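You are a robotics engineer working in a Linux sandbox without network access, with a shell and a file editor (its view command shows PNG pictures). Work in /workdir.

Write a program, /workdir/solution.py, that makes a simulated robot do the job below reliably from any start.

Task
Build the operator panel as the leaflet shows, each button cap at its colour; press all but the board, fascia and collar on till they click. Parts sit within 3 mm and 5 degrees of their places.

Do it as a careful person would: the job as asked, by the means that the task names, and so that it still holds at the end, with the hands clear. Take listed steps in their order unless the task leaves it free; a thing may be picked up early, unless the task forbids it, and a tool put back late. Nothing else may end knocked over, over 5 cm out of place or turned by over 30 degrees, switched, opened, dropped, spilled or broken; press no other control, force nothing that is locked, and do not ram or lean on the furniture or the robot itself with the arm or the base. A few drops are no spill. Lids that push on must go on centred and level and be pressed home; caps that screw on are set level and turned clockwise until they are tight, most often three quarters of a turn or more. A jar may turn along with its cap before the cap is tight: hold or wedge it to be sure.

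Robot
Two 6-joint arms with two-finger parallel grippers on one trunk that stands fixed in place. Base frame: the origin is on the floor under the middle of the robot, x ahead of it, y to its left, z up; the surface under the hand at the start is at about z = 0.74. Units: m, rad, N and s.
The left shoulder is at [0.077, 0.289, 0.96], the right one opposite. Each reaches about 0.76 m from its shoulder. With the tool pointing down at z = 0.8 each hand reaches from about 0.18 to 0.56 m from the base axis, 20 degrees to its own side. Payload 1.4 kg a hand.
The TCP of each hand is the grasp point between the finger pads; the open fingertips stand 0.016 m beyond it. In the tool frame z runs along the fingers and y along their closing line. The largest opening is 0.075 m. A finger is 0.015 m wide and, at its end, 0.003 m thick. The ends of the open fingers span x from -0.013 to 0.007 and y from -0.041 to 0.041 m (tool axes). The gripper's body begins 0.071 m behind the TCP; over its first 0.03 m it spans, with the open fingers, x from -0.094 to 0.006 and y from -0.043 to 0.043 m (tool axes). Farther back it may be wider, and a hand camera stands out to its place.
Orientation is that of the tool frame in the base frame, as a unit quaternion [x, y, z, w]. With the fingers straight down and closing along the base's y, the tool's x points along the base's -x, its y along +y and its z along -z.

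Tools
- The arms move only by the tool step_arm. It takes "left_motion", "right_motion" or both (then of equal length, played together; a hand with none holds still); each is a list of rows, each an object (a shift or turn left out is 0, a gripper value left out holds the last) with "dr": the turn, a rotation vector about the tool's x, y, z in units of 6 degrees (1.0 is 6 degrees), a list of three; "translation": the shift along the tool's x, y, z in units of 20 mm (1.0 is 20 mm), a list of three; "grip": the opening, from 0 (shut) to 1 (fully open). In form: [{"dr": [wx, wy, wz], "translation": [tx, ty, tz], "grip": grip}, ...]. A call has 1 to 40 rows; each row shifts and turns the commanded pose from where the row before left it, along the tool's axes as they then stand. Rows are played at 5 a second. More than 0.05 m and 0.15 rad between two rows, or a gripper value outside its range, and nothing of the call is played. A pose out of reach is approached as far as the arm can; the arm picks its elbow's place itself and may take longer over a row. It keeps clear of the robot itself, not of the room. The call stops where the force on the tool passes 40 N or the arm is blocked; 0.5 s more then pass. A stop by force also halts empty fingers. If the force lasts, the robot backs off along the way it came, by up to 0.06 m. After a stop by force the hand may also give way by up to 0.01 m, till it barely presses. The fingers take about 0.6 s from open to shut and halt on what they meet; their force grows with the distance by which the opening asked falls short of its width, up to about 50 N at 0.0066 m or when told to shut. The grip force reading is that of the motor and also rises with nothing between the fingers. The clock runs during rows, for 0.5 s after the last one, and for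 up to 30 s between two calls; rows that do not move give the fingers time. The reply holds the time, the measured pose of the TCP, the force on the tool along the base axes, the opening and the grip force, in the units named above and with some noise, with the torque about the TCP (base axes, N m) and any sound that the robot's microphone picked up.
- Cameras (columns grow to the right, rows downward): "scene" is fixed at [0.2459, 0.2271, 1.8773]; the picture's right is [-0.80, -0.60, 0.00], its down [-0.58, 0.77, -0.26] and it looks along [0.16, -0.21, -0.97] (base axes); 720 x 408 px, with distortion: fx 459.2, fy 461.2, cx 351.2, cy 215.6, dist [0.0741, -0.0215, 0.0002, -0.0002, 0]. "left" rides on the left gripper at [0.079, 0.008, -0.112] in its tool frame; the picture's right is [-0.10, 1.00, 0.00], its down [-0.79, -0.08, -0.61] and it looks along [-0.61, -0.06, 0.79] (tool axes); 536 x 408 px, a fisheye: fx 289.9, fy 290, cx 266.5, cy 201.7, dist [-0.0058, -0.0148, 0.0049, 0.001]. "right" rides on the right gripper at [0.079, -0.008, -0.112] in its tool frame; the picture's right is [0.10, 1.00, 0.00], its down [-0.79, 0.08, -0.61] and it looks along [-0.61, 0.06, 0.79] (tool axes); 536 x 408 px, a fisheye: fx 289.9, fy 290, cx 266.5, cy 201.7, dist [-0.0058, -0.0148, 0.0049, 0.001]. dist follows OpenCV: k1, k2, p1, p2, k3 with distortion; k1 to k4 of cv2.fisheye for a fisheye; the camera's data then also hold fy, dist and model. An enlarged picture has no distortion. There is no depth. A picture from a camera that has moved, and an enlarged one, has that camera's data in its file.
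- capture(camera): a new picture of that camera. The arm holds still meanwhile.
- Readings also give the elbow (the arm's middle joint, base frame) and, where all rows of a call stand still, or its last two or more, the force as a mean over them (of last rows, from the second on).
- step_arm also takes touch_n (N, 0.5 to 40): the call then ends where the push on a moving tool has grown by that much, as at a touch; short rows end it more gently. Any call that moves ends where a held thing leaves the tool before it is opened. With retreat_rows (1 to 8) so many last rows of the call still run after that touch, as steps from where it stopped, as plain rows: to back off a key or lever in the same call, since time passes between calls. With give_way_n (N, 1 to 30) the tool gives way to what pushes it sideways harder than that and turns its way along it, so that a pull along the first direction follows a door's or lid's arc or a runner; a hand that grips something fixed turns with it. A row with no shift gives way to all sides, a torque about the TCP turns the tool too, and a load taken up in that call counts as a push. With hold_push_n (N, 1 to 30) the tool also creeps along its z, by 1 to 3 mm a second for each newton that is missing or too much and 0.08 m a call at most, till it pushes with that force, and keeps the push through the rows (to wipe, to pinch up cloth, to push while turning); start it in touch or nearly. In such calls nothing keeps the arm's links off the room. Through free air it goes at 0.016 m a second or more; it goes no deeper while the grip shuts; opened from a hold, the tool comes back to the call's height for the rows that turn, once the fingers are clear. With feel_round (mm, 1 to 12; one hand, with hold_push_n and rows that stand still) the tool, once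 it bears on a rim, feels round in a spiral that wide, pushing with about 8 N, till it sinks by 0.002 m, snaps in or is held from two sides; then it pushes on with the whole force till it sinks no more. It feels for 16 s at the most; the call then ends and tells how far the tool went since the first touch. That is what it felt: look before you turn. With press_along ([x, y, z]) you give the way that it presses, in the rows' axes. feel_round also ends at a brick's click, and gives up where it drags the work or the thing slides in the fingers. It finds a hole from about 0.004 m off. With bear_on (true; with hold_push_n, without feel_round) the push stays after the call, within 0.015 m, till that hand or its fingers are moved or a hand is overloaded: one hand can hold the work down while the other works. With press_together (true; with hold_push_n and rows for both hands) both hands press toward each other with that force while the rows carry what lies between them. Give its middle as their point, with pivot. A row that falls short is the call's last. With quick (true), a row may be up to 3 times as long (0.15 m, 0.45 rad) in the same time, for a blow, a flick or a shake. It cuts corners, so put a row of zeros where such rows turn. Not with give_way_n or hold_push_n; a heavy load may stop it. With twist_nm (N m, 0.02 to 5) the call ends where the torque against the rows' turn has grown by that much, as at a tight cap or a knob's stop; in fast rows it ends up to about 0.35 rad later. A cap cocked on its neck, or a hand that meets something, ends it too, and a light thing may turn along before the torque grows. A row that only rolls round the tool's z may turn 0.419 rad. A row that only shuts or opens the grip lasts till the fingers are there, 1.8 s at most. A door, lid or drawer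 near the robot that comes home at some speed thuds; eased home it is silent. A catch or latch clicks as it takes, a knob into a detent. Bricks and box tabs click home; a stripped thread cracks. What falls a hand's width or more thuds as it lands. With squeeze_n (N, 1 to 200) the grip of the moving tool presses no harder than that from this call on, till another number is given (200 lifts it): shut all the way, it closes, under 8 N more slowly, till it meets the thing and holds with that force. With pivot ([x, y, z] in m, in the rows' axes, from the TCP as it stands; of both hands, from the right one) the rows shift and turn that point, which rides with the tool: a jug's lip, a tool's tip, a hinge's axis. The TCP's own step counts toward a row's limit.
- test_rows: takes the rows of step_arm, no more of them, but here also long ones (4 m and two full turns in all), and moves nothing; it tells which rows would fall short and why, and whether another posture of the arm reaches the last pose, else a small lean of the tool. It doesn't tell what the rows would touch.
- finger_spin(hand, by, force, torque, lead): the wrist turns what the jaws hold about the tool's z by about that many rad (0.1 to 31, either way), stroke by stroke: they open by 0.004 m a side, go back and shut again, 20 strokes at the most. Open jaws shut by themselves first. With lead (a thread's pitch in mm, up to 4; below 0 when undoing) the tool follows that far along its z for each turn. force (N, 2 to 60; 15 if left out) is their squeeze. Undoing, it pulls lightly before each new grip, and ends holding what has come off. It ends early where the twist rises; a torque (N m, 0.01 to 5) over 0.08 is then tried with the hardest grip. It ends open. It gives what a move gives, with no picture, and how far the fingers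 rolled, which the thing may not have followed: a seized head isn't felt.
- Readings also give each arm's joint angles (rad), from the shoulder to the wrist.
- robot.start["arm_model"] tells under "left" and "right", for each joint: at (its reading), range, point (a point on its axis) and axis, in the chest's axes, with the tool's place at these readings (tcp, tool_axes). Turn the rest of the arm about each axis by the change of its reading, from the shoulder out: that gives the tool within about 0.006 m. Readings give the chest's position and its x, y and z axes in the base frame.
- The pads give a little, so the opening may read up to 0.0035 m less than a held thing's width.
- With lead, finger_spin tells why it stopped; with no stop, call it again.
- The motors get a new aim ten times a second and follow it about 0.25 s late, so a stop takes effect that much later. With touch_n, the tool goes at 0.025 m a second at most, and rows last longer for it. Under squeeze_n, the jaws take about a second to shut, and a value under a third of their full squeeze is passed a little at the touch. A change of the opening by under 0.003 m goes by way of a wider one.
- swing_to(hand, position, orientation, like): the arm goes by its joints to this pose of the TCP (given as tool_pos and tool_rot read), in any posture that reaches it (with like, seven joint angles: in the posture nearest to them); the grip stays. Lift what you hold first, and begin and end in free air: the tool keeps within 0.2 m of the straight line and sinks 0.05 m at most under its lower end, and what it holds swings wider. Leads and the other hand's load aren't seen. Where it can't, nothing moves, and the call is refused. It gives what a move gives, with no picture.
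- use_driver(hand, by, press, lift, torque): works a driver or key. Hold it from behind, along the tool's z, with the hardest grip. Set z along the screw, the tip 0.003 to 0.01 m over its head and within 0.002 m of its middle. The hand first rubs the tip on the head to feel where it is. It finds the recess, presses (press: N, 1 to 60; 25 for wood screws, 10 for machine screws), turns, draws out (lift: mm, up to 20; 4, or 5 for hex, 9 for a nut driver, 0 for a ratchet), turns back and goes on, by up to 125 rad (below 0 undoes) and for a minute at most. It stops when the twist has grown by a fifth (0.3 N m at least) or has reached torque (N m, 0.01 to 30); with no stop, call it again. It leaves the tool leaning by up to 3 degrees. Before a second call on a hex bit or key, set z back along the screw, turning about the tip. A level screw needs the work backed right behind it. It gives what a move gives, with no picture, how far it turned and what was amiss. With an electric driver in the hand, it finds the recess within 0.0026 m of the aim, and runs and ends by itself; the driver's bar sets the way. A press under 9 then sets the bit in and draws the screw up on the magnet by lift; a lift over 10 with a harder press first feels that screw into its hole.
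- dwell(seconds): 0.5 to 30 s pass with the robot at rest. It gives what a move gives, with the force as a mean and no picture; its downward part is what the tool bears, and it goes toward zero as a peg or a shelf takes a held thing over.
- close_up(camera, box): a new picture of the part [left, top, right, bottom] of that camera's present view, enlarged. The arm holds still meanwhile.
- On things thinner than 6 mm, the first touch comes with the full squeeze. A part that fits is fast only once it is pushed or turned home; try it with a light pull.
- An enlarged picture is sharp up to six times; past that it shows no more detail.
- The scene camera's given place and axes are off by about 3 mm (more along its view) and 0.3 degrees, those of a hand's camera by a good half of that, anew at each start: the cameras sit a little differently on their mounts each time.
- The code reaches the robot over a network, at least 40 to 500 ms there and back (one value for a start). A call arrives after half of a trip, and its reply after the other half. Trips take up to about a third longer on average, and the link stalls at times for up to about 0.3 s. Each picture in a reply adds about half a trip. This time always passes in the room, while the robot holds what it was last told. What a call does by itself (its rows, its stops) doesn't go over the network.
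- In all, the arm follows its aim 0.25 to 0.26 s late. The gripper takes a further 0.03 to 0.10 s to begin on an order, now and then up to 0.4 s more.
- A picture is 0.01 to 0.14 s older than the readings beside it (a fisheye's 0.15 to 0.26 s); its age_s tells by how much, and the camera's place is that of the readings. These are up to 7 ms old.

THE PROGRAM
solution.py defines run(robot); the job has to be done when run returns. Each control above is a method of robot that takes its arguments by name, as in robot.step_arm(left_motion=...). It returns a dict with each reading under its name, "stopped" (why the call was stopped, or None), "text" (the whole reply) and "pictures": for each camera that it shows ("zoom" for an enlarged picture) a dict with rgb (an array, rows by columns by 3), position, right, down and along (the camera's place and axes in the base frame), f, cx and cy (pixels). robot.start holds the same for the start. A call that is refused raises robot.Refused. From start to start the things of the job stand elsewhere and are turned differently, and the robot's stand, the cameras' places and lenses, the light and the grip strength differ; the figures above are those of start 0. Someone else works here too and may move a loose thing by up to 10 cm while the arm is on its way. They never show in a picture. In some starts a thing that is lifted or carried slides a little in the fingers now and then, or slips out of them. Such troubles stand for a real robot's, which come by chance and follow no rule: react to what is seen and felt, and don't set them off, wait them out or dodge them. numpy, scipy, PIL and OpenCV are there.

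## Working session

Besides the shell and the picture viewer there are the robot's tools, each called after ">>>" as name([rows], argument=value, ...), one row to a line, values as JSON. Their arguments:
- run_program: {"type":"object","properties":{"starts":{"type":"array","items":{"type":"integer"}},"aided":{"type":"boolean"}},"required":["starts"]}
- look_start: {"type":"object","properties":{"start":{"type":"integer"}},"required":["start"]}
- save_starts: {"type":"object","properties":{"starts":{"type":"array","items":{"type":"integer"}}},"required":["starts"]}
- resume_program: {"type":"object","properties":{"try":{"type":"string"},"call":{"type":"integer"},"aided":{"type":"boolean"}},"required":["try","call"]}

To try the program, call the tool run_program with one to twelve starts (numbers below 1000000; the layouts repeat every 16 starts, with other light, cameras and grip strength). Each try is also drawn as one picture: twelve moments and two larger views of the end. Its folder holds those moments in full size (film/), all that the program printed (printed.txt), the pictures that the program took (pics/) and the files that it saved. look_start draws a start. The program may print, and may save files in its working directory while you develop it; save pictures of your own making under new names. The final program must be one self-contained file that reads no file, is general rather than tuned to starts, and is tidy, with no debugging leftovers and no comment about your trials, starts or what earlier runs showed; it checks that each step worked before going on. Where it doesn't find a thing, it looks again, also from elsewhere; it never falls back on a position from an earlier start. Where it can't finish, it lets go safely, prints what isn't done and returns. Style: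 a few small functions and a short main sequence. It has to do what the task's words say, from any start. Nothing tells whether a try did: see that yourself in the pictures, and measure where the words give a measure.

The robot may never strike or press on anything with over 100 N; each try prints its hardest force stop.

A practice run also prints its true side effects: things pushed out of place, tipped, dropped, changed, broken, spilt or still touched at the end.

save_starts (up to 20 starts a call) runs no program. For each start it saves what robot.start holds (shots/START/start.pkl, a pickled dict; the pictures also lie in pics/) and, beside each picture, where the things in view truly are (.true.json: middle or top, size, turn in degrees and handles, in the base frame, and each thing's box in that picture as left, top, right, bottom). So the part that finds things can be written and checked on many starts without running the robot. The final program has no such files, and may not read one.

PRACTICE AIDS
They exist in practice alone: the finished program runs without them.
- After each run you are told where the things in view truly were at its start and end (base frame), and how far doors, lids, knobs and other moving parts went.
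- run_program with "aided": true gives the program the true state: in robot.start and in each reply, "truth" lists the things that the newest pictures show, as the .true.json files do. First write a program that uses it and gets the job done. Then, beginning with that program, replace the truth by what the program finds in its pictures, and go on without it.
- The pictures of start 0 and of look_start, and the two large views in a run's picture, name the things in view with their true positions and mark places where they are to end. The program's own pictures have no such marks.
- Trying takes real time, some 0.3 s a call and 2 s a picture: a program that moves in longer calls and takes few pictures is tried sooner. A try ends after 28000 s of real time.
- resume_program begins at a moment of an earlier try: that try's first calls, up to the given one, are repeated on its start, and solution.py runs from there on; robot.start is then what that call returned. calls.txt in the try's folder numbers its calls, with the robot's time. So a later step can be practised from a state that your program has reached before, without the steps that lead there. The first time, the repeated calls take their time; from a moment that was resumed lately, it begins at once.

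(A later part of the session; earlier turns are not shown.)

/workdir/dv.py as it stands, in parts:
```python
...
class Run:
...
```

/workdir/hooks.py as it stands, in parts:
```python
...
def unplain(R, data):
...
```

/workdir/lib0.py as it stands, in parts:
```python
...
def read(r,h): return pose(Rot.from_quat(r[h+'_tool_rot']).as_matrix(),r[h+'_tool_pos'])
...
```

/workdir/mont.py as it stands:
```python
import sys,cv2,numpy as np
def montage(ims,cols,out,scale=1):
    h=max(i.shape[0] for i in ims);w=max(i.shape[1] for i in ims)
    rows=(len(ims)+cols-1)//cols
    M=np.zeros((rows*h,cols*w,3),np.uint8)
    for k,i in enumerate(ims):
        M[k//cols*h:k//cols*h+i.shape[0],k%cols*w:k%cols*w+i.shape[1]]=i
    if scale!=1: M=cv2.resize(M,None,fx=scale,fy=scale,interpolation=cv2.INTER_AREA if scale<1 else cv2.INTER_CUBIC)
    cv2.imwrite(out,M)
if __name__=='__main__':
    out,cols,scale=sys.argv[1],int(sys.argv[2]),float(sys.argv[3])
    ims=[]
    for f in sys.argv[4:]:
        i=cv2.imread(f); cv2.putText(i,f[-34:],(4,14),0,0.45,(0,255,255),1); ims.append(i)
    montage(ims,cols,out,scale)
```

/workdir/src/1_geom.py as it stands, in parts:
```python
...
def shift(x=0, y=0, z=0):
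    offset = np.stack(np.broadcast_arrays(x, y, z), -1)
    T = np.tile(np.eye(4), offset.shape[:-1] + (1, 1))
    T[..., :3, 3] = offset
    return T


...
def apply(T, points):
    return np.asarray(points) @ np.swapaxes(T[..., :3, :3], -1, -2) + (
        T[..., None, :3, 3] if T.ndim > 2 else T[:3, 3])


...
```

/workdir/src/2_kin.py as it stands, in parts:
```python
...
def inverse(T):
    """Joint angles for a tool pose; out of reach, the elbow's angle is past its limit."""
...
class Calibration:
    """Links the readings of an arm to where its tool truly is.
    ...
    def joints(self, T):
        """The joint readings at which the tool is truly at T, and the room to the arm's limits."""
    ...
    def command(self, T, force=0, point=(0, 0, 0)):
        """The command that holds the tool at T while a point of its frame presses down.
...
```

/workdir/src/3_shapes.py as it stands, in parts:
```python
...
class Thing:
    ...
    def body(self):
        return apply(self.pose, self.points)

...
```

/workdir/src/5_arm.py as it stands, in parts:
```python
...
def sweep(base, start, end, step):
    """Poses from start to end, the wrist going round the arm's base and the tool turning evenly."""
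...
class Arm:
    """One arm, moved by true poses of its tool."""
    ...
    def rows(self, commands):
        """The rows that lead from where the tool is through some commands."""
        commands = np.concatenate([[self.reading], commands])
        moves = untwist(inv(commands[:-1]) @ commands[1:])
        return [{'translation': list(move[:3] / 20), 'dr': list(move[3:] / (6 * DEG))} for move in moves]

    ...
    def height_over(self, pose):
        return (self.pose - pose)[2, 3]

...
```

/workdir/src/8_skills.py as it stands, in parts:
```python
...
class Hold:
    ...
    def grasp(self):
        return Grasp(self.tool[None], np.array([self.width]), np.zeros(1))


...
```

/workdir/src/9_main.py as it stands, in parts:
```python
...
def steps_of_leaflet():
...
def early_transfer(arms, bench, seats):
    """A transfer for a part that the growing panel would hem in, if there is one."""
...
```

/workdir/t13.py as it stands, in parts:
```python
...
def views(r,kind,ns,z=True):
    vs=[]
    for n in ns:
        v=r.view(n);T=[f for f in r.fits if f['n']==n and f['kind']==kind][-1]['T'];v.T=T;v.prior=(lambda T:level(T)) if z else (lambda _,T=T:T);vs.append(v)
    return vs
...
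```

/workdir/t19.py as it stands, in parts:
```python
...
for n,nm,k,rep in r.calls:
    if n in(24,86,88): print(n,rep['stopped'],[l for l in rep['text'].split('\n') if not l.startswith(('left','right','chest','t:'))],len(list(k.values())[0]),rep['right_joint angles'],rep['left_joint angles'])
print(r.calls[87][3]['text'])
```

```bash
cd /workdir; cat src/8_skills.py src/9_main.py
```

```text
# ---------------------------------------------------------------- moving among the things

SAFE = 92


def outside(arm, width):
    """Points on the hand and on what it holds, in the tool's frame."""
    points, spread = FINE_HAND
    hold = arm.hold
    load = [apply(inv(hold.tool), np.r_[underside(hold.thing, 0), hold.thing.points[::9]])] if hold else []
    return np.vstack([points[::3] + spread[::3] * max(arm.width, width or 0), *load])


def is_free(arm, relief, poses, points):
    """Tells whether the tool can be at all of some poses."""
    points = apply(poses, points)
    return ((arm.calibration.joints(poses)[1] > 0).all() and relief.cost(points).max() == 0
            and arm.calibration.clearance(points).min() > -8)


def raised(arm, relief, pose, points):
    """A pose near another in which hand and load pass over everything but the leaflet."""
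    back, lean = np.mgrid[-60:200:20, -20:21:10].reshape(2, -1)
    x, y = (inv(arm.base) @ pose @ WRIST)[:2, 3]
    axes = shift(*pose[:3, 3]) @ turn('z', np.arctan2(y, x))
    poses = axes @ shift(-back) @ turn('y', -lean * DEG) @ inv(axes) @ pose
    poses = shift(z=np.maximum(SAFE - apply(poses, points)[..., 2].min(1), 0)) @ poses
    order = np.argsort(abs(back) + 3 * abs(lean) + 1000 * np.maximum(0.15 - arm.calibration.joints(poses)[1], 0))
    free = (k for k in order[:30] if is_free(arm, relief, sweep(arm.base, pose, poses[k], 15), points))
    return poses[next(free, order[0])]


def ways_between(arm, start, end):
    """Detours from one raised pose to another: none at first, then ever nearer in or farther out."""
    for back in (0, 40, -40, 80, -80, 120, 160):
        ways = [(arm.base - pose @ WRIST)[:2, 3] for pose in (start, end)]
        yield [shift(*way / norm(way) * back, abs(back) / 4) @ pose for way, pose in zip(ways, (start, end))]


def pass_over(arm, bench, target, width=None):
    """Moves up, over and down to a pose in free air."""
    relief = Relief(bench, bench.others(arm.hold and arm.hold.thing))
    points = outside(arm, width)
    start, end = (raised(arm, relief, pose, points) for pose in (arm.pose, target))
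    free = (way for way in ways_between(arm, start, end) if is_free(arm, relief, sweep(arm.base, *way, 20), points))
    arm.go(start, *next(free, ()), end, target, step=25 if arm.hold else 35, width=width)


def park(arm, bench):
    parking = arm.station(*PARKED)
    if norm((arm.pose - parking)[:3, 3]) > 40:
        pass_over(arm, bench, parking)


def travel(arm, bench, target, width=None):
    park(arm.other, bench)
    pass_over(arm, bench, target, width)


def lookouts(arms, bench, point):
    """Brings a hand to one lookout after another, first those that show a point best."""
    def distance(lookout):
        arm, pose = lookout
        return norm(arm.fisheye(point, pose) - (268, 150)) + norm((pose @ arm.mount)[:3, 3] - point)

    for arm, pose in sorted(((arm, arm.station(*station)) for arm in arms for station in SURVEY + SECOND_SURVEY),
                            key=distance):
        travel(arm, bench, pose, OPEN)
        yield arm


def search(arms, bench, point):
    """Looks over the table, first round a point, until nothing is missing."""
    if bench.missing():
        for arm in lookouts(arms, bench, point):
            bench.scan(arm)
            if not bench.missing():
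                break


# ---------------------------------------------------------------- picking and placing

STANDING = np.array([10, 10, 0.5, 0.003, 0.003, 0.1])
GRIPPED = np.array([0.7, 0.5, 0.5, 0.01, 0.02, 0.01])
SLID = np.array([6, 0.7, 6, 0.02, 0.25, 0.02])
SHIFTED = np.array([3, 3, 1, 0.003, 0.003, 0.01])
LOOSE_FIT = np.array([0.8, 0.8, 0.3, 0.001, 0.001, 0.005])
SEATED = np.array([2, 2, 4, 0.03, 0.03, 0.03])


class Hold:
    """A part in the hand; tool is the tool's pose in the part's frame."""

    def __init__(self, thing, tool, width):
        self.thing, self.tool, self.width = thing, tool, width

    def grasp(self):
        return Grasp(self.tool[None], np.array([self.width]), np.zeros(1))


def sight(arm, bench, thing):
    """Where a close look finds a loose part that has not been moved."""
    others = bench.others(thing)
    view = arm.look(thing.body(), 14)
    guess = view.search(thing.pieces, [thing.pose], 8, others)
    spread = STANDING * [1, 1, 1, 1, 1, 0.01 if thing.round else 1]
    seen, quality, _ = view.fit(thing.pieces, guess, spread, others, prior=thing.pose)
    if quality < 0.6:
        raise Lost(f'the {thing} is not where it was', thing)
    return seen


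def pick(bench, move):
    arm, thing, grasp = move.arm, move.thing, move.grasp
    thing.pose = move.start
    above = max(thing.body()[:, 2].max() + 6 - apply(thing.pose @ grasp.tool, [0, 0, 16])[2], 14)
    travel(arm, bench, shift(z=above + 20) @ thing.pose @ grasp.tool, grasp.opening)
    for height in (above, 0):
        thing.pose = sight(arm, bench, thing)
        if not arm.lower(shift(z=height) @ thing.pose @ grasp.tool):
            arm.rise(40)
            raise Lost(f'the fingers did not get down to the {thing}', thing)
    arm.grip(0)
    if not -4.5 < arm.width - grasp.width < 1.5:
        let_go(arm, grasp.width)
        raise Lost(f'the {thing} was not gripped', thing)
    arm.sounds.clear()
    miss = untwist(inv(thing.pose @ grasp.tool @ PAD) @ arm.pose @ PAD) * [1, 0, 1, 0, 1, 0]
    arm.hold = Hold(thing, grasp.tool @ PAD @ twist(miss) @ inv(PAD), arm.width)
    arm.rise(30)


def let_go(arm, width):
    arm.hold = None
    arm.grip(width + PLAY)
    arm.rise(40)


def check_hold(view, bench, hold):
    """Measures how the part sits in the fingers, which it may have slid in."""
    thing = hold.thing
    others, pad, expected = bench.others(thing), view.tool @ PAD, view.tool @ inv(hold.tool)
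    seen, quality, _ = view.fit(thing.pieces, expected, GRIPPED, others, axes=pad)
    if quality < 0.8:
        leans = np.linspace(-0.36, 0.36, 25 if thing.size[0] > 100 else 7)
        guess = view.search(thing.pieces, pad @ turn('y', leans) @ inv(pad) @ expected, 8, others)
        slid, better, _ = view.fit(thing.pieces, guess, SLID, others, axes=pad, prior=expected)
        if better > quality + 0.1:
            seen, quality = slid, better
    if quality < 0.4:
        raise Trouble(f'the {thing} is not seen in the hand')
    thing.pose, hold.tool = seen, inv(seen) @ view.tool


def joined(things):
    """The pieces of some things, in the frame of the first."""
    return [(apply(inv(things[0].pose) @ thing.pose, points), shade, solid)
            for thing in things for points, shade, solid in thing.pieces]


def move_along(things, pose):
    """Gives the first of some things a new pose, and the others with it."""
    change = level(pose, things[0].pose[2, 3]) @ inv(things[0].pose)
    for thing in things:
        thing.pose = change @ thing.pose


def find_shift(view, landmarks, point, others):
    """How some things that belong together lie shifted from where they were, seen near a point.

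    Their poses take up the level part of that shift. They have some play among each other,
    so the first of them has the last word.
    """
    main, home, pieces = landmarks[0], landmarks[0].pose, joined(landmarks)
    seen, quality, _ = view.fit(pieces, view.search(pieces, [home], 8, others), SHIFTED, others,
                                axes=shift(*point), prior=home)
    move_along(landmarks, seen if quality > 0.35 else home)
    exact, alone, _ = view.fit(main.pieces, seen, LOOSE_FIT, [*others, *landmarks[1:]], axes=shift(*point))
    if quality < 0.35 or max(quality, alone) < 0.55:
        raise Trouble(f'the {main.kind} is not where it was')
    return (exact if alone > 0.55 else seen) @ inv(home)


def line_up(arm, bench, pose, landmarks):
    """Looks at the held part and at a pose among some landmarks; returns that pose as it is seen."""
    hold, thing = arm.hold, arm.hold.thing
    view = arm.look(np.r_[apply(pose, thing.points), apply(arm.pose @ inv(hold.tool), thing.points)], 35)
    check_hold(view, bench, hold)
    return find_shift(view, landmarks, pose[:3, 3], [thing]) @ pose if landmarks else pose


def enter(arm, pose, entry, force):
    """Lowers the held part into a pose, and presses it home once it has entered. Tells if it got there."""
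    tool, point = pose @ arm.hold.tool, inv(arm.hold.tool)[:3, 3]
    arm.go(shift(z=entry + 13) @ tool, step=8)
    arm.lower(shift(z=entry + 2) @ tool)
    arm.lower(shift(z=entry - 5 if force else -4) @ tool)
    if force and arm.height_over(tool) > entry - 2.5:
        arm.press(shift(z=-2) @ arm.pose, point, 4)
    if force and arm.height_over(tool) < entry - 2.5:
        arm.press_home(np.clip(arm.height_over(tool) + 1, 0, 11), point, force)
    return arm.clicked() or arm.height_over(tool) < 2.5


def place(arm, bench, pose, landmarks=(), entry=0, force=0):
    """Puts the held part into a pose among some landmarks and lets it go.

    Where it catches on a rim, it is lifted and tried at the likeliest spot beside.
    """
    hold, anchor = arm.hold, landmarks[0] if landmarks else bench.one('rack')
    offset = inv(anchor.pose) @ pose
    spots = np.mgrid[-5:5.1:0.5, -5:5.1:0.5].reshape(2, -1).T
    chances = np.exp(-(spots ** 2).sum(1) / 8)
    travel(arm, bench, shift(z=entry + 22) @ pose @ hold.tool)
    for _ in range(10):
        seen = line_up(arm, bench, anchor.pose @ offset, landmarks)
        if enter(arm, shift(*spots[chances.argmax()]) @ seen, entry, force):
            hold.thing.pose = anchor.pose @ offset
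            return let_go(arm, hold.width)
        missed = (arm.pose @ inv(hold.tool) - seen)[:3, 3]
        chances *= 1 - 0.95 * np.exp(-((spots - missed[:2]) ** 2).sum(1) / 5)
        arm.rise(entry + 30 - missed[2])
    raise Trouble(f'the {hold.thing} did not go into its place')


def put_aside(bench, move):
    """Stands the held part on the table, or a rivet in the rack."""
    place(move.arm, bench, move.end, *(([bench.one('rack')], 15) if move.thing.kind == 'rivet' else ()))


def thumb(arms, bench, thing, landmarks, force):
    """Presses a part home from above with the fingertips. Returns the arm that did it."""
    presses = grasps_of(thing, presses_of(thing))
    costs = costs_at(arms, Relief(bench, bench.others(thing)), thing, presses, thing.pose) + presses.cost
    if costs.min() == np.inf:
        raise Trouble(f'the {thing} cannot be pressed')
    n, a, k = np.unravel_index(costs.argmin(), costs.shape)
    arm, tool = arms[a], turns_of(thing)[n] @ presses.tool[k]
    travel(arm, bench, shift(z=28) @ thing.pose @ tool, presses.opening[k])
    arm.sounds.clear()
    goal = inspect(arm, thing, landmarks, 9) @ tool
    arm.lower(shift(z=-3) @ goal)
    arm.press_home(np.clip(arm.height_over(goal) + 2, 0, 8), apply(inv(tool), thing.middle * 2), force)
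    arm.rise(35)
    return arm


def inspect(arm, thing, landmarks, most=3):
    """Makes sure that a part stands over its place on the panel, no higher than most; returns that place."""
    view = arm.look(thing.body(), 30)
    before = thing.pose
    place = find_shift(view, [*landmarks, thing], before[:3, 3], []) @ before
    guess = view.search(thing.pieces, [place], most, landmarks) if most > 3 else place
    seen, quality, _ = view.fit(thing.pieces, guess, SEATED, landmarks, prior=place)
    error = inv(place) @ seen
    if quality < 0.5 or norm(error[:2, 3]) > 2.5 or abs(apply(error, underside(thing, 0))[:, 2] - 0.5).max() > most:
        thing.pose = thing.pose @ error
        raise Trouble(f'the {thing} does not sit in its place')
    return place


# ---------------------------------------------------------------- the job

class Seat:
    """A place on the panel: the part it takes, what carries it, and how it is entered.

    entry is the height at which the part first meets the panel; force is 0 if it doesn't click.
    """

    def __init__(self, kind, base, offset, entry, force):
        self.kind, self.base, self.offset, self.entry, self.force = kind, base, offset, entry, force
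        self.colour, self.done = None, False

    def __str__(self):
        return f'{self.colour} cap' if self.colour else self.kind

    def pose(self, bench):
        return bench.one(self.base).pose @ shift(*self.offset)

    def goals(self, bench):
        """The poses in which a part may be let go. The window may lean on its near edge."""
        leans = np.array([0, 5, 10, 15] if self.kind == 'window' else [0]) * DEG
        return self.pose(bench) @ shift(0, -24, 6) @ turn('x', leans) @ shift(0, 24, -6)

    def takes(self, thing):
        return thing.loose and thing.kind == self.kind and self.colour in (None, thing.colour)


def steps_of_leaflet():
    return [
        [Seat('board', 'housing', (0, 0, 12), 28, 0)],
        [Seat('screen', 'board', (*DISPLAY, 10.3), 5.7, 8)],
        [Seat('relay', 'board', (x, y, 6), 7.6, 12) for x, y in RELAYS],
        [Seat('fascia', 'housing', (0, 0, 35), 26, 0)],
        [Seat('rivet', 'fascia', (x, y, -2), 15, 6) for x, y in CORNERS],
        [Seat('window', 'fascia', (*DISPLAY, 7), 6, 8)],
        [Seat('cap', 'board', (x, -47, 37.5), 8.5, 13) for x in CAP_XS],
        [Seat('knob', 'board', (x, y, 37.5), 8.5, 10) for x, y in POTS],
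        [Seat('collar', 'board', (*POST, 36), 18, 0)],
        [Seat('mushroom', 'board', (*POST, 45), 9, 15)]]


def cleared(arms, bench, move):
    """A transfer, or the one that first has to take something out of its way."""
    keep_free = np.zeros((0, 3))
    for _ in range(4):
        if not move.blockers:
            return move
        blocker, keep_free = move.blockers[0], np.r_[keep_free, move.room]
        cost, move = plan(bench, arms, blocker, None, keep_free)
        if cost == np.inf:
            break
    raise Trouble(f'the {blocker} cannot be taken out of the way')


def next_transfer(arms, bench, seats):
    """Shares out the parts among some seats; returns one seat and the next transfer toward it."""
    parts = [thing for thing in bench.things if any(seat.takes(thing) for seat in seats)]
    plans = {(i, j): plan(bench, arms, part, seat.goals(bench))
             for i, seat in enumerate(seats) for j, part in enumerate(parts) if seat.takes(part)}
    costs = np.full((len(seats), len(parts)), 99.0)
    for pair, (cost, _) in plans.items():
        costs[pair] = min(cost, 99)
    pairs = [pair for pair in zip(*linear_sum_assignment(costs)) if costs[pair] < 99]
    if not pairs:
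        raise Trouble(f'no {seats[0].kind} can be brought to its place')
    pair = min(pairs, key=lambda pair: costs[pair])
    return seats[pair[0]], cleared(arms, bench, plans[pair][1])


def early_transfer(arms, bench, seats):
    """A transfer for a part that the growing panel would hem in, if there is one."""
    home = bench.one('housing').pose
    panel = [Thing(seat.kind, home @ shift(*seat.offset)) for seat in seats if seat.base == 'housing']
    for thing in [thing for thing in bench.things if thing.loose and thing.size[0] < 100]:
        now, later = (costs_at(arms, Relief(bench, bench.others(thing) + more), thing, grasps_of(thing), thing.pose).min()
                      for more in ([], panel))
        if later > now + TRANSFER:
            cost, move = plan(bench, arms, thing, None, apply(home @ shift(y=100), underside(panel[-1], 50)))
            if cost < np.inf:
                return cleared(arms, bench, move)
    return None


def read_colours(arms, bench, seats):
    """Gives each cap's seat the colour of the bar under it on the fascia."""
    names = [cap.colour for cap in bench.all('cap')]
    bars = [[(seat.offset[0] + x, -68.6, 13) for x in range(-7, 8)] for seat in seats]
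    fascia = bench.one('fascia')
    for arm in lookouts(arms, bench, apply(fascia.pose, [0, -68, 13])):
        view = arm.look(fascia.body(), 5)
        seen, quality, _ = view.fit(fascia.pieces, view.search(fascia.pieces, [fascia.pose], 8), SHIFTED)
        pixels = view.pixels(apply(seen, bars))
        masks = dict(view.colours, blue=view.colours['blue'] | view.colours['bench'])
        shares = np.array([view.at(np.float32(masks[name]), pixels).mean(1) for name in names])
        caps, places = linear_sum_assignment(shares, maximize=True)
        if quality > 0.5 and len(caps) == len(seats) and shares[caps, places].min() > 0.5:
            for cap, k in zip(caps, places):
                seats[k].colour = names[cap]
            return
    raise Trouble('the colours on the fascia could not be matched with the caps')


def fit_part(arms, bench, move, seat):
    """Puts the held part into its seat and makes sure that it is home."""
    arm, thing = move.arm, move.thing
    leaning = tilt(move.end) > 0.01
    landmarks = sorted(bench.panel(), key=lambda part: part.kind != seat.base)
    place(arm, bench, move.end, landmarks, seat.entry, 0 if leaning else seat.force)
    if seat.force and not arm.clicked():
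        thing.pose = seat.pose(bench)
        arm = thumb(arms, bench, thing, landmarks, seat.force)
    if not (seat.force and arm.clicked()):
        inspect(arm, thing, landmarks)
    thing.loose, seat.done = False, True


def find_panel(arms, bench):
    """Looks where the housing and what is on it stand now."""
    panel = bench.panel()
    for arm in islice(lookouts(arms, bench, panel[0].centre()), 6):
        view = arm.look(panel[0].body(), 100)
        patches = [rectangle(view, blob, 20) for blob in blobs(~view.colours['bench'] & ~view.hand, 2000)]
        guesses = [T @ turn('z', np.pi * (T[0, 1] < 0)) for T, length, width in patches if 200 < length < 360]
        for guess in [panel[0].pose, *guesses]:
            seen, quality, _ = view.locate(joined(panel), guess, RESTING, 40, tries=3)
            if quality > 0.6:
                return move_along(panel, seen)
    raise Trouble('the housing was not found again')


def free_hands(arms, bench):
    """Stands a part that is still held in a free place, and forgets one that has slipped out."""
    for arm in arms:
        hold = arm.hold
        if hold and arm.still_holds():
            _, move = plan(bench, [arm], hold.thing, None, hold=hold)
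            if not move:
                raise Trouble(f'there is no free place for the {hold.thing}')
            put_aside(bench, move)
        elif hold:
            arm.hold = None
            bench.things.remove(hold.thing)


def recover(arms, bench, trouble):
    """After a trouble, empties the hands and brings what is known of the table up to date."""
    point = max(arms, key=lambda arm: norm((arm.pose - arm.station(*PARKED))[:3, 3])).pose[:3, 3] * [1, 1, 0]
    free_hands(arms, bench)
    if isinstance(trouble, Lost):
        bench.things.remove(trouble.thing)
    else:
        find_panel(arms, bench)
    search(arms, bench, point)


def persist(arms, bench, work):
    """Does a piece of work, and tries it again after a trouble."""
    trouble = None
    for _ in range(5):
        try:
            if trouble:
                recover(arms, bench, trouble)
            return work()
        except Trouble as error:
            trouble = error
            print(f'{error}; looking again')
    raise trouble


def make_room(arms, bench, seats):
    """Fetches the parts that the growing panel would hem in."""
    for _ in range(12):
        move = early_transfer(arms, bench, seats)
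        if not move:
            break
        pick(bench, move)
        put_aside(bench, move)


def fill_seat(arms, bench, seats):
    """Fills one of the open seats of a step, by as many transfers as that takes."""
    if seats[0].kind == 'cap' and not seats[0].colour:
        read_colours(arms, bench, seats)
    for _ in range(12):
        seat, move = next_transfer(arms, bench, [seat for seat in seats if not seat.done])
        pick(bench, move)
        if move.final:
            return fit_part(arms, bench, move, seat)
        put_aside(bench, move)
    raise Trouble(f'no {seats[0].kind} got to its place')


def run(robot):
    arms, bench = [Arm(robot, side) for side in BASES], None
    arms[0].other, arms[1].other = arms[::-1]
    steps = steps_of_leaflet()
    seats = sum(steps, [])
    try:
        bench = first_look(arms)
        search(arms, bench, bench.one('housing').centre())
        persist(arms, bench, partial(make_room, arms, bench, seats))
        for step in steps:
            for _ in step:
                persist(arms, bench, partial(fill_seat, arms, bench, step))
    except (Trouble, robot.Refused) as error:
        print(f'Stopped: {error}')
    if bench:
        for arm in arms:
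            park(arm, bench)
    left = [str(seat) for seat in seats if not seat.done]
    print('Not fitted: ' + ', '.join(left) if left else 'The panel is built.')
```

```bash
cd /workdir; cat build.py hooks.py x/full.py x/dbg.py lg.py sh.py ed.py; ls; ls runs | tail -30
```

```text
import sys,glob
src=''.join(open(f).read() for f in sorted(glob.glob('/workdir/src/[0-9]*.py')))
if len(sys.argv)>1:
    src+=open('/workdir/hooks.py').read()+open('/workdir/x/dbg.py').read()
    src+=open(sys.argv[1]).read().replace("exec(open('/workdir/x/dbg.py').read())",'') if sys.argv[1].endswith('.py') else 'def experiment(R): go_on(R,%r,%s)\n'%(sys.argv[1],','.join(sys.argv[2:]))
open('/workdir/solution.py','w').write(src.rstrip()+'\n');compile(src,'s','exec');print(src.count('\n'),'lines')

# ==== development hooks (never part of the final program)
import pickle, time, sys, traceback
np.set_printoptions(precision=2, suppress=True, linewidth=190)
LOG = open('log.txt', 'w', buffering=1)
def log(*a): print(*a, file=LOG)
class Rec:
    def __init__(s, robot):
        s._r = robot; s.start = robot.start; s.Refused = robot.Refused; s.n = 0; s.t0 = time.time(); s.views = []; s.fits = []; s.calls = []; s.tag = ''; s.last = robot.start; s.wait = 0; s.more = {}
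    def __getattr__(s, name):
        def call(**k):
            t = time.time(); r = getattr(s._r, name)(**k); s.wait += time.time() - t; s.n += 1; s.last = r
            s.calls.append((s.n, name, k, {a: b for a, b in r.items() if a != 'pictures'}))
            extra = said(r) if name in ('step_arm', 'dwell') else ''
            if extra and not extra.startswith('heard: snap') and 'as much as was ask' not in extra: log('   !', s.n, extra[:200])
            return r
        return call
    def save(s):
        pickle.dump(dict(views=s.views, fits=s.fits, calls=s.calls, start=s.start, **s.more), open('rec.pkl', 'wb'))
REC = None
_close_up = Arm.close_up
def _cu(self, box):
    v = _close_up(self, box); v.n = REC.n
    REC.views.append(dict(n=REC.n, side=self.side, f=v.f, cx=v.c[0], cy=v.c[1], camera=v.camera, tool=v.tool, width=self.width, reading=self.reading, tag=REC.tag, gain=self.gain, caller=sys._getframe(1).f_code.co_name + '<' + sys._getframe(2).f_code.co_name))
    return v
Arm.close_up = _cu
_fit = View.fit
def _f(self, pieces, T, spread, others=(), **k):
    out = _fit(self, pieces, T, spread, others, **k)
    kind = next((a for a, b in SHAPES.items() if b is pieces), None)
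    REC.fits.append(dict(n=getattr(self, 'n', -1), kind=kind, pieces=None if kind else [(np.float32(a), b, c) for a, b, c in pieces], T0=T, spread=spread, others=[(o.kind, o.pose) for o in others], k=k, T=out[0], q=out[1], cov=out[2], caller=sys._getframe(1).f_code.co_name))
    return out
View.fit = _f
real_run = run
def run(robot):
    global REC
    REC = Rec(robot)
    try: experiment(REC)
    except Exception: traceback.print_exc(file=sys.stdout, limit=-4)
    REC.save(); print('calls', REC.n, 'real %.0f wait %.0f' % (time.time() - REC.t0, REC.wait))
def plain(arms, bench, **extra):
    return pickle.dumps(dict(arms=[dict({k: v for k, v in a.__dict__.items() if k not in ('robot', 'calibration', 'picture', 'reply', 'other', 'hold')}, picture={k: v for k, v in a.picture.items() if k != 'rgb'}, terms=a.calibration.terms, sights=a.calibration.sights) for a in arms],
        things=[{k: v for k, v in t.__dict__.items() if k not in ('pieces', 'solids', 'points', 'boxes', 'size', 'middle')} for t in bench.things], bench={k: v for k, v in bench.__dict__.items() if k not in ('things', 'stands', 'votes')}, extra=extra))
def snap(arms, bench, label='', **extra):
    REC.more.setdefault('snaps', {})[REC.n] = plain(arms, bench, **extra); log('@%d %s' % (REC.n, label))
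def unplain(R, data):
    d = pickle.loads(data); arms = []
    for s in d['arms']:
        a = Arm.__new__(Arm); a.calibration = Calibration(s['side']); a.calibration.terms = s.pop('terms'); a.calibration.sights = s.pop('sights'); a.__dict__.update(s); a.robot = R; a.hold = None; a.at_rest = False; arms.append(a)
    arms[0].other, arms[1].other = arms[::-1]
    things = []
    for s in d['things']:
        t = Thing(s['kind'], s['pose'], s['colour']); t.__dict__.update(s); things.append(t)
    bench = Bench(things[0]); bench.__dict__.update(d['bench']); bench.things = things
    bench.votes = -50 * norm((bench.stands - bench.one('leaflet').pose)[:, :3] * [200, 200, 0, 1], axis=(1, 2))
    return arms, bench, d['extra']
def restore(R, run, n):
    R.n = n
    return unplain(R, pickle.load(open('/workdir/runs/%s/rec.pkl' % run, 'rb'))['snaps'][n])
def tw(T): return untwist(T) * [1, 1, 1, 57.3, 57.3, 57.3]
def said(reply): return ' | '.join(l for l in reply['text'].split('\n') if l and not l.startswith(('left_', 'right_', 'chest', 'stops so far', 't:', 'left joints', 'right joints')))
exec(open('/workdir/x/dbg.py').read())
def experiment(R): real_run(R)
def wrapf(name,after=None,before=None):
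    f=globals()[name]
    def g(*a,**k):
        pre=before(*a,**k) if before else None
        r=f(*a,**k)
        if after: after(r,pre,*a,**k)
        return r
    globals()[name]=g
f1=lambda v:' '.join('%.1f'%x for x in v)
lastq=lambda:'%d q%.2f'%(REC.fits[-1]['n'],REC.fits[-1]['q'])
CUR={}
def pitch_of(m): return np.arccos(-(m.start@m.grasp.tool)[2,2])/DEG
wrapf('sight',lambda r,p,arm,b,t:log('  sight',lastq(),f1(tw(inv(t.pose)@r)[[0,1,2,5]])))
def _pk(b,m): CUR.clear();log('=====',REC.n,m.thing,m.arm.side[0],'p%.0f w%.0f'%(pitch_of(m),m.grasp.width),m.start[:2,3].round(),'->',m.end[:2,3].round(),'FINAL' if m.final else 'aside')
wrapf('pick',lambda r,p,b,m:log('  picked w%.1f'%m.arm.hold.width,f1(tw(inv(m.grasp.tool@PAD)@m.arm.hold.tool@PAD)[[0,2,4]])),_pk)
wrapf('check_hold',lambda r,p,v,b,h:log('  hold',lastq(),f1(tw(inv(PAD)@inv(h.tool)@p@PAD))),lambda v,b,h:h.tool.copy())
wrapf('find_shift',lambda r,p,v,l,pt,o:log('  shift',lastq(),'joint %.2f'%REC.fits[-2]['q'],f1(apply(r,pt)-pt),'refine',f1(apply(REC.fits[-1]['T']@inv(REC.fits[-1]['T0']),pt)-pt)))
def _lu(r,p,arm,*a): CUR.update(h=arm.hold,pose=r)
wrapf('line_up',_lu)
def rel(arm): return f1(tw(inv(shift(*CUR['pose'][:3,3]))@arm.pose@inv(CUR['h'].tool)@inv(CUR['pose'])@shift(*CUR['pose'][:3,3])))
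def wrapm(name):
    f=getattr(Arm,name)
    def g(s,*a,**k):
        n=REC.n;r=f(s,*a,**k)
        log('   ',REC.n,name,'x%d'%(REC.n-n),f1(a[2:]),':',rel(s) if CUR and s.hold else f1((s.pose-a[0])[:3,3]),'Fz %.1f'%s.force,'SNAP' if s.clicked() and s.hold or s.clicked() and name=='press' else '')
        return r
    setattr(Arm,name,g)
wrapm('lower');wrapm('press')
wrapf('enter',lambda r,p,*a:r or log('  CAUGHT',REC.n))
wrapf('thumb',before=lambda *a:log('  THUMB'))
wrapf('inspect',lambda r,p,*a:log('  inspect',lastq(),f1(tw(inv(REC.fits[-1]['T0'])@REC.fits[-1]['T']))))
wrapf('recover',before=lambda arms,b,t:log('  RECOVER',REC.n,t))
wrapf('read_colours',lambda r,p,a,b,s:log('  colours',REC.n,*[x.colour for x in s]))
SEATS=steps_of_leaflet();steps_of_leaflet=lambda:SEATS
def _sn(r,p,arms,bench,*a): snap(arms,bench,'',seats=[(s.done,s.colour) for s in sum(SEATS,[])])
wrapf('make_room',_sn);wrapf('fill_seat',_sn)
wrapf('first_look',lambda r,p,arms:snap(arms,r,'surveyed'))
def go_on(R,run,n,count=99):
    arms,bench,x=restore(R,run,n);seats=sum(SEATS,[])
    for s,(d,c) in zip(seats,x.get('seats',())): s.done,s.colour=d,c
    if 'seats' not in x: search(arms,bench,bench.one('housing').centre());persist(arms,bench,partial(make_room,arms,bench,seats))
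    for step in SEATS:
        while count and not all(s.done for s in step): persist(arms,bench,partial(fill_seat,arms,bench,step));count-=1
# lg.py RUN [from to]: compact log
import sys,re,glob
L=[l.rstrip() for l in open(glob.glob('runs/'+sys.argv[1])[0]+'/log.txt')]
L=[re.sub(r'stops so far: \d+(, the hardest at \d+ N)?( \| )?','',l) for l in L]
L=[l for l in L if not re.match(r'\s+! \d+\s*$',l) and 'as much as was ask' not in l and 'changed by as much' not in l]
a,b=map(int,sys.argv[2:4]) if len(sys.argv)>2 else (0,0)
n=0
for l in L:
    m=re.match(r'(?:=====|@|  RECOVER|  sight|  hold|  shift|   !|   ) ?(\d+) ',l+' ')
    if m: n=int(m.group(1))
    if (a<=n<=b) if b else re.match('=====|  RECOVER|   !|  THUMB|  CAUGHT',l): print(l[:150])
from dv import *
r=Run(sys.argv[1]);ns=list(map(int,sys.argv[2].split(','))) if len(sys.argv)>2 else list(r.views)
r.show(ns,cols=int(sys.argv[3]) if len(sys.argv)>3 else 3,scale=float(sys.argv[4]) if len(sys.argv)>4 else .9)
def sub(p,*pairs):
    p='/workdir/'+p;s=open(p).read()
    for a,b in pairs:
        assert s.count(a)==1,(p,a,s.count(a))
        s=s.replace(a,b)
    open(p,'w').write(s)
def cut(path,a,b,new):
    p='/workdir/'+path;s=open(p).read();assert s.count(a)==1,(a,s.count(a));i=s.index(a);j=s.index(b,i) if b else len(s);open(p,'w').write(s[:i]+new+s[j:])
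build.py
dv.py
ed.py
fit0.py
geo.pkl
geo.py
hooks.py
lg.py
lib0.py
mksnap.py
mont.py
old
pics
plans.sh
rect.py
runs
sh.py
shots
solution.py
src
start0
t1.py
t10.py
t11.py
t12.py
t13.py
t14.py
t15.py
t16.py
t17.py
t18.py
t19.py
t2.py
t20.py
t21.py
t22.py
t23.py
t24.py
t3.py
t4.py
t5.py
t6.py
t7.py
t8.py
t9.py
topv.py
v
x
017_start1
018_start1
019_start16
019_start17
019_start18
019_start19
019_start20
019_start21
019_start22
019_start23
020_start21
021_start21
021_start24
021_start25
021_start26
021_start27
021_start28
021_start29
021_start30
021_start31
022_start17
023_start1
023_start3
023_start5
023_start9
024_start5
025_start0
025_start13
025_start2
025_start4
```

```bash
cd /workdir; cat dv.py; for s in 0 2 4 13; do echo "--- $s"; python lg.py 025_start$s | head -30; tail -3 runs/025_start$s/printed.txt | cut -c1-200; done
```

```text
# development helpers (offline)
import glob,pickle,sys,json
for _f in sorted(glob.glob('/workdir/src/[0-9]*.py')): exec(compile(open(_f).read(),_f,'exec'))
from mont import montage
np.set_printoptions(precision=2,suppress=True,linewidth=190)
def readpose(r,h):
    T=shift(*(np.multiply(r[h+'_tool_pos'],1000)-TABLE));T[:3,:3]=Rotation.from_quat(r[h+'_tool_rot']).as_matrix();return T
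PAL=dict(red=(0,0,255),orange=(0,128,255),yellow=(0,255,255),green=(0,200,0),blue=(255,0,0),bench=(200,170,130),black=(40,40,40),white=(255,255,255))
def labels(v,gain=None):
    im=np.zeros_like(v.rgb)
    for k,m in v.colours.items(): im[m]=PAL[k]
    return im
def overlay(v,items,scale=1,text='',im=None):
    im=cv2.resize(v.rgb[:,:,::-1].copy(),None,fx=scale,fy=scale) if im is None else im
    for pieces,T,*others in items:
        P,n,sh=v.outline(pieces,T,*others)
        if len(P)<2: continue
        uv=v.pixels(apply(T,P));way,w=v.edges(uv,n,sh,2)
        for u,e,ww in zip(uv,way,w): cv2.circle(im,tuple(np.round(((u+.5)*scale-.5)*16).astype(int)),14,(0,255,0) if abs(e)<1.2 and ww>0 else(0,0,255),-1,cv2.LINE_AA,4)
    for i,t in enumerate(text.split('\n')): cv2.putText(im,t,(4,16+18*i),0,.55,(0,0,0),3);cv2.putText(im,t,(4,16+18*i),0,.55,(0,255,255),1)
    return im
def oldview(p): return View(p,picture_pose(p),readpose(p['r'],p['cam']),p['r'][p['cam']+'_width']*1000,np.ones(3))
class Run:
    def __init__(s,name):
        s.dir=glob.glob(f'/workdir/runs/{name}')[0];s.d=pickle.load(open(s.dir+'/rec.pkl','rb'));s.views={v['n']:v for v in s.d['views']};s.fits=s.d['fits'];s.calls=s.d['calls']
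        fs=sorted(glob.glob(s.dir+'/pics/*_zoom.png'),key=lambda f:int(f.split('/')[-1].split('_')[0]));s.files=dict(zip(list(s.views)[::-1],fs[::-1]))
    def view(s,n):
        r=s.views[n];rgb=cv2.imread(s.files[n])[:,:,::-1].copy()
        v=View(dict(r,rgb=rgb),r['camera'],r['tool'],r['width'],r['gain']);v.rec=r;v.gain=r['gain'];v.n=n;return v
    def show(s,ns,cols=4,scale=.8,out='v/a.png',last=False):
        ims=[]
        for n in ns:
            v=s.view(n);F=[f for f in s.fits if f['n']==n];by={}
            for f in F:
                if f['q']>=by.get(f['kind'],{'q':-1})['q'] or last: by[f['kind']]=f
            ims.append(overlay(v,[(f['pieces'] or SHAPES[f['kind']],f['T'],[Thing(*o) for o in f['others']]) for f in by.values()],text='%d %s %s\n'%(n,v.rec['side'],v.rec['caller'])+'\n'.join('%s %.2f'%(f['kind'],f['q']) for f in by.values())))
        montage(ims,cols,out,scale)
--- 0
===== 136 relay l p40 w18 [642.  42.] -> [464. 228.] aside
  RECOVER 146 the relay is not where it was
===== 150 relay l p40 w18 [642.  41.] -> [464. 228.] aside
  RECOVER 160 the relay is not where it was
===== 164 relay l p40 w18 [641.  42.] -> [464. 228.] aside
  RECOVER 173 the relay is not where it was
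===== 177 relay l p40 w18 [642.  42.] -> [464. 228.] aside
  RECOVER 187 the relay is not where it was
===== 191 relay l p40 w18 [642.  42.] -> [464. 228.] aside
Stopped: the fingers did not get down to the relay
Not fitted: board, screen, relay, relay, fascia, rivet, rivet, rivet, rivet, window, cap, cap, cap, cap, cap, cap, knob, knob, collar, mushroom
calls 207 real 381 wait 340
--- 2
===== 135 relay l p50 w18 [707. 176.] -> [464. 180.] aside
Stopped: row 2 steps farther than a row can; nothing moved
Not fitted: board, screen, relay, relay, fascia, rivet, rivet, rivet, rivet, window, cap, cap, cap, cap, cap, cap, knob, knob, collar, mushroom
calls 140 real 253 wait 225
--- 4
Stopped: row 10 steps farther than a row can; nothing moved
Not fitted: board, screen, relay, relay, fascia, rivet, rivet, rivet, rivet, window, cap, cap, cap, cap, cap, cap, knob, knob, collar, mushroom
calls 38 real 64 wait 62
--- 13
===== 131 board l p40 w34 [739. 449.] -> [613. 133.] FINAL
  CAUGHT 161
  CAUGHT 175
===== 196 screen l p30 w72 [510. 417.] -> [634. 146.] FINAL
===== 222 relay l p20 w22 [464. 500.] -> [594. 180.] FINAL
===== 250 relay l p25 w22 [517. 346.] -> [594.  88.] FINAL
===== 281 orange cap r p15 w18 [ 522. -164.] -> [416.  84.] aside
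===== 309 knob r p15 w22 [536. -99.] -> [392. -36.] aside
===== 334 fascia r p45 w35 [ 686. -157.] -> [ 632. -132.] aside
===== 361 fascia l p50 w35 [ 632. -132.] -> [584. 444.] aside
  RECOVER 383 the fascia is not seen in the hand
===== 398 fascia l p50 w35 [ 632. -132.] -> [584. 444.] aside
  RECOVER 417 the fascia is not seen in the hand
===== 432 fascia l p50 w35 [ 632. -132.] -> [584. 444.] aside
  RECOVER 450 the fascia is not seen in the hand
===== 465 fascia l p50 w35 [ 632. -132.] -> [584. 444.] aside
  RECOVER 485 the fascia is not seen in the hand
Stopped: the fascia is not seen in the hand
Not fitted: fascia, rivet, rivet, rivet, rivet, window, cap, cap, cap, cap, cap, cap, knob, knob, collar, mushroom
calls 490 real 942 wait 898
```

```bash
cd /workdir; python lg.py 025_start0 136 207; python lg.py 025_start2 135 141; python lg.py 025_start13 334 400
cat > t25.py <<'E'
from dv import *
for name in ('025_start2','025_start4'):
    r=Run(name)
    for n,nm,k,rep in r.calls[-4:]:
        side=[s for s in ('left','right') if s+'_motion' in k]
        print(name,n,nm,{a:len(b) if isinstance(b,list) else b for a,b in k.items()},[ (s,np.round(rep[s+'_joint angles'],2)) for s in side], rep.get('stopped'))
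E
python t25.py
```

```text
@136 surveyed
===== 136 relay l p40 w18 [642.  42.] -> [464. 228.] aside
  sight 139 q0.96 -2.7 -0.2 1.2 0.0
    144 lower x5  : -0.2 -0.1 -0.4 Fz -0.5
  RECOVER 146 the relay is not where it was
===== 150 relay l p40 w18 [642.  41.] -> [464. 228.] aside
  sight 153 q0.94 -2.6 -0.8 0.8 -0.0
    158 lower x5  : -0.6 0.2 -0.9 Fz 0.2
  RECOVER 160 the relay is not where it was
===== 164 relay l p40 w18 [641.  42.] -> [464. 228.] aside
  sight 167 q0.98 -2.4 -1.0 1.1 -0.2
    171 lower x4  : -0.6 -0.3 -0.6 Fz 0.3
  RECOVER 173 the relay is not where it was
===== 177 relay l p40 w18 [642.  42.] -> [464. 228.] aside
  sight 180 q0.99 -2.3 -1.3 0.6 -0.1
    185 lower x5  : -0.0 0.5 0.9 Fz 0.4
  RECOVER 187 the relay is not where it was
===== 191 relay l p40 w18 [642.  42.] -> [464. 228.] aside
  sight 194 q1.00 -2.4 -0.6 0.9 -0.3
    198 lower x4  : -1.2 0.5 1.9 Fz 0.0
  sight 200 q0.92 4.6 -1.5 -0.0 -3.9
    204 lower x4  : 3.0 -1.8 11.1 Fz 2.9
@135 surveyed
===== 135 relay l p50 w18 [707. 176.] -> [464. 180.] aside
  sight 139 q0.88 6.2 -3.3 0.4 0.8
===== 334 fascia r p45 w35 [ 686. -157.] -> [ 632. -132.] aside
  sight 337 q0.92 -1.1 -0.7 0.2 -0.3
    341 lower x4  : -1.0 -0.1 0.5 Fz 0.0
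  sight 343 q0.87 0.9 0.6 0.3 0.1
    347 lower x4  : 0.6 0.5 0.7 Fz 0.3
  picked w34.2 -1.2 0.4 -0.1
  hold 353 q0.81 -0.3 -0.1 0.2 -0.4 0.2 -0.0
    356 lower x2  : 0.1 -1.6 1.7 -0.2 -0.1 -0.3 Fz -2.1
    359 lower x3  : 4.1 1.1 1.1 0.1 -1.2 -0.2 Fz 2.3
===== 361 fascia l p50 w35 [ 632. -132.] -> [584. 444.] aside
  sight 365 q0.68 2.0 0.9 -0.2 -0.1
    371 lower x6  : -0.1 -0.3 0.2 Fz 0.3
  sight 373 q0.67 0.3 0.0 -0.3 -0.5
    376 lower x3  : 0.1 -0.6 1.3 Fz 0.7
  picked w34.2 -1.0 0.0 -0.3
  RECOVER 383 the fascia is not seen in the hand
  hold 387 q0.18 0.0 -0.1 0.1 -0.3 1.1 -0.4
    390 lower x2  : 0.6 -0.3 1.6 -0.0 -0.1 0.0 Fz -2.2
    393 lower x3  : 2.3 -3.1 1.5 -0.4 -0.6 -0.2 Fz 0.8
===== 398 fascia l p50 w35 [ 632. -132.] -> [584. 444.] aside
025_start2 137 dwell {'seconds': 0.5} [] None
025_start2 138 dwell {'seconds': 0.5} [] None
025_start2 139 close_up {'camera': 'left', 'box': 4} [] None
025_start2 140 step_arm {'left_motion': 40} [('left', array([-0.84,  0.16,  0.  ,  1.56,  1.36,  1.56, -0.05]))] None
025_start4 35 close_up {'camera': 'left', 'box': 4} [] None
025_start4 36 step_arm {'left_motion': 8} [('left', array([0.29, 0.06, 0.  , 1.76, 1.28, 1.68, 0.8 ]))] None
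025_start4 37 dwell {'seconds': 0.5} [] None
025_start4 38 close_up {'camera': 'left', 'box': 4} [] None
```

```bash
cd /workdir; cat t5.py | head -40; cat > t26.py <<'E'
from dv import *
import io,builtins
exec(open('hooks.py').read().split('def plain')[0].split('class Rec')[0].replace("open('log.txt', 'w', buffering=1)","None"))
exec('def unplain'+open('hooks.py').read().split('def unplain')[1].split('def restore')[0])
r=Run('025_start2');arms,bench,_=unplain(None,r.d['snaps'][135]);arm=arms[0]
arm.reading=r.views[139]['reading']
print(np.round(inverse(inv(arm.base)@arm.reading),2),[np.round(c[3]['left_joint angles'],2) for c in r.calls if c[0]==138])
move=early_transfer(arms,bench,sum(steps_of_leaflet(),[]))
f=[f for f in r.fits if f['n']==139][-1]
thing=move.thing;print(move.start[:3,3],f['T'][:3,3])
above = max(thing.body()[:, 2].max() + 6 - apply(thing.pose @ move.grasp.tool, [0, 0, 16])[2], 14)
pose=shift(z=above)@f['T']@move.grasp.tool
h=arm.height_over(pose);drop=h/np.ceil(h/7);print(h)
path=sweep(arm.base,arm.pose,shift(z=h-drop)@pose,4)
print(arm.calibration.joints(path));print(arm.rows(arm.calibration.command(path)))
E
python t26.py
```

```text
from dv import *
import time
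src=open('hooks.py').read();exec(src[src.index('def unplain'):src.index('def restore')])
def layout(s):
    f=sorted(glob.glob(f'runs/0[12][19]_start{s+16}/rec.pkl'))[-1];d=pickle.load(open(f,'rb'));arms,B,_=unplain(None,list(d['snaps'].values())[-1])
    if '019' in f:
        r=Run(f.split('/')[1]);C=Bench(B.things[0]);[C.place_leaflet(r.view(n)) for n,v in r.views.items() if v['caller'].startswith('scan')];B.one('leaflet').pose=C.one('leaflet').pose
    return arms,B
def cached(s):
    import os
    if not os.path.exists(f'v/lay{s}.pkl'):
        exec(src[src.index('def plain'):src.index('def snap')],globals());open(f'v/lay{s}.pkl','wb').write(plain(*layout(s)))
    return unplain(None,open(f'v/lay{s}.pkl','rb').read())[:2]
def desc(m):
    g=m.grasp.tool;return '%s%s p%.0f w%.0f'%(m.arm.side[0],'!' if m.final else '(%.0f,%.0f,%.0f)'%(*m.end[:2,3],heading(m.end)/DEG),np.degrees(np.arccos(-g[2,2])),m.grasp.width)+(' t%.0f'%(tilt(m.end)/DEG) if tilt(m.end)>.01 else '')
def simulate(arms,B,verbose=True):
    out=[];n=0;S=steps_of_leaflet()
    for s,c in zip(S[6],'green blue white orange yellow green'.split()): s.colour=c
    while m:=early_transfer(arms,B,sum(S,[])):
        out.append('early %s %s'%(m.thing.kind,desc(m)));m.thing.pose=m.end;n+=1
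        if n>8: break
    for seats in S:
        txt=[];kind=seats[0].kind;k=0
        while seats:
            try:
                k+=1
                if k>16: raise Trouble('LOOP')
                seat,m=next_transfer(arms,B,seats);n+=1;m.thing.pose=m.end
                if m.thing.kind!=kind: txt.append('[%s]'%m.thing.kind)
                elif not m.final or kind in('window','screen','board','fascia'): txt.append(desc(m))
                if m.final: m.thing.pose=seat.pose(B);m.thing.loose=False;seats.remove(seat)
            except Trouble as e:
                txt.append('FAIL '+str(e));seat=seats.pop();t=[t for t in B.things if seat.takes(t)][0]
                if verbose: why(B,arms,t,seat.pose(B))
                t.pose=seat.pose(B);t.loose=False
        if txt: out.append(kind+':'+' '.join(txt))
    return n,out
def why(B,arms,t,goal):
    rel=Relief(B,B.others(t));G=grasps_of(t);tu=turns_of(t);o=[]
    class Free:
[-0.3   1.36  0.49  0.6   0.62  0.73] [array([0.3 , 1.35, 0.  , 0.52, 0.58, 2.19, 0.73])]
[706.89 176.09   0.  ] [713.79 177.13   0.43]
21.817096032756574
(array([[-0.3 ,  1.44,  0.34,  0.67,  0.63,  0.74],
       [-0.3 ,  1.6 ,  0.03,  0.83,  0.64,  0.74]]), array([-0.1 , -0.42]))
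[{'translation': [np.float64(0.8918533783358299), np.float64(0.36050978406910306), np.float64(0.47399555636093565)], 'dr': [np.float64(-0.3140393409308986), np.float64(0.2477640869236249), np.float64(0.2576790852220574)]}, {'translation': [np.float64(5.230489829136161), np.float64(3.071340052559317), np.float64(1.7419395407116725)], 'dr': [np.float64(-1.693469823918864), np.float64(1.7516238390316925), np.float64(1.759122851777908)]}]
```

```bash
cd /workdir; cat > t26.py <<'E'
from dv import *
r=Run('025_start4')
arm=Arm.__new__(Arm);arm.side='left';arm.calibration=Calibration('left');arm.base=arm.calibration.base
print([(v['n'],v['caller']) for v in r.d['views']])
for n,v in r.views.items(): print(n,np.round(inverse(inv(arm.base)@v['reading']),2),v['tool'][:3,3].round(),[round(f['q'],2) for f in r.fits if f['n']==n and f['kind']])
print([f['T'][:3,3] for f in r.fits if f['kind']=='housing'][-1])
E
python t26.py
```

```text
[(8, 'look<fingertips'), (11, 'look<fingertips'), (14, 'find_housing<first_look'), (17, 'look<calibrate'), (20, 'look<calibrate'), (23, 'look<calibrate'), (26, 'look<calibrate'), (29, 'look<calibrate'), (32, 'look<calibrate'), (35, 'look<calibrate'), (38, 'look<calibrate')]
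8 [ 0.79  0.08  1.66  1.4  -0.   -0.  ] [236. 476. 259.] []
11 [ 0.35  0.39  1.28  1.46 -0.   -0.  ] [368. 413. 258.] []
14 [-0.51  0.38  1.12  1.4  -0.01 -0.02] [385. 118. 301.] [np.float64(1.0)]
17 [ 0.17 -0.21  2.5   0.46 -0.57 -0.82] [300. 298. 140.] [np.float64(0.92)]
20 [-0.07  0.32  1.45  1.32 -0.14 -0.7 ] [380. 298. 240.] [np.float64(0.99)]
23 [-0.64  0.25  1.95  1.03 -0.02 -0.71] [266. 173. 142.] [np.float64(0.99)]
26 [-0.06 -0.13  2.17  0.84 -0.08 -0.18] [298. 301. 186.] [np.float64(0.98)]
29 [-0.77  0.41  1.72  0.91  0.02  0.2 ] [275.  63. 140.] [np.float64(0.98)]
32 [-0.68  0.11  2.23  0.31  0.41  0.52] [330. 128. 140.] [np.float64(0.99)]
35 [-0.81  0.57  1.08  1.33  0.24  0.73] [326.   9. 243.] [np.float64(0.99)]
38 [-0.3   0.06  1.76  1.29  0.11  0.8 ] [295. 227. 239.] [np.float64(1.0)]
[396.57 117.27  -0.37]
```

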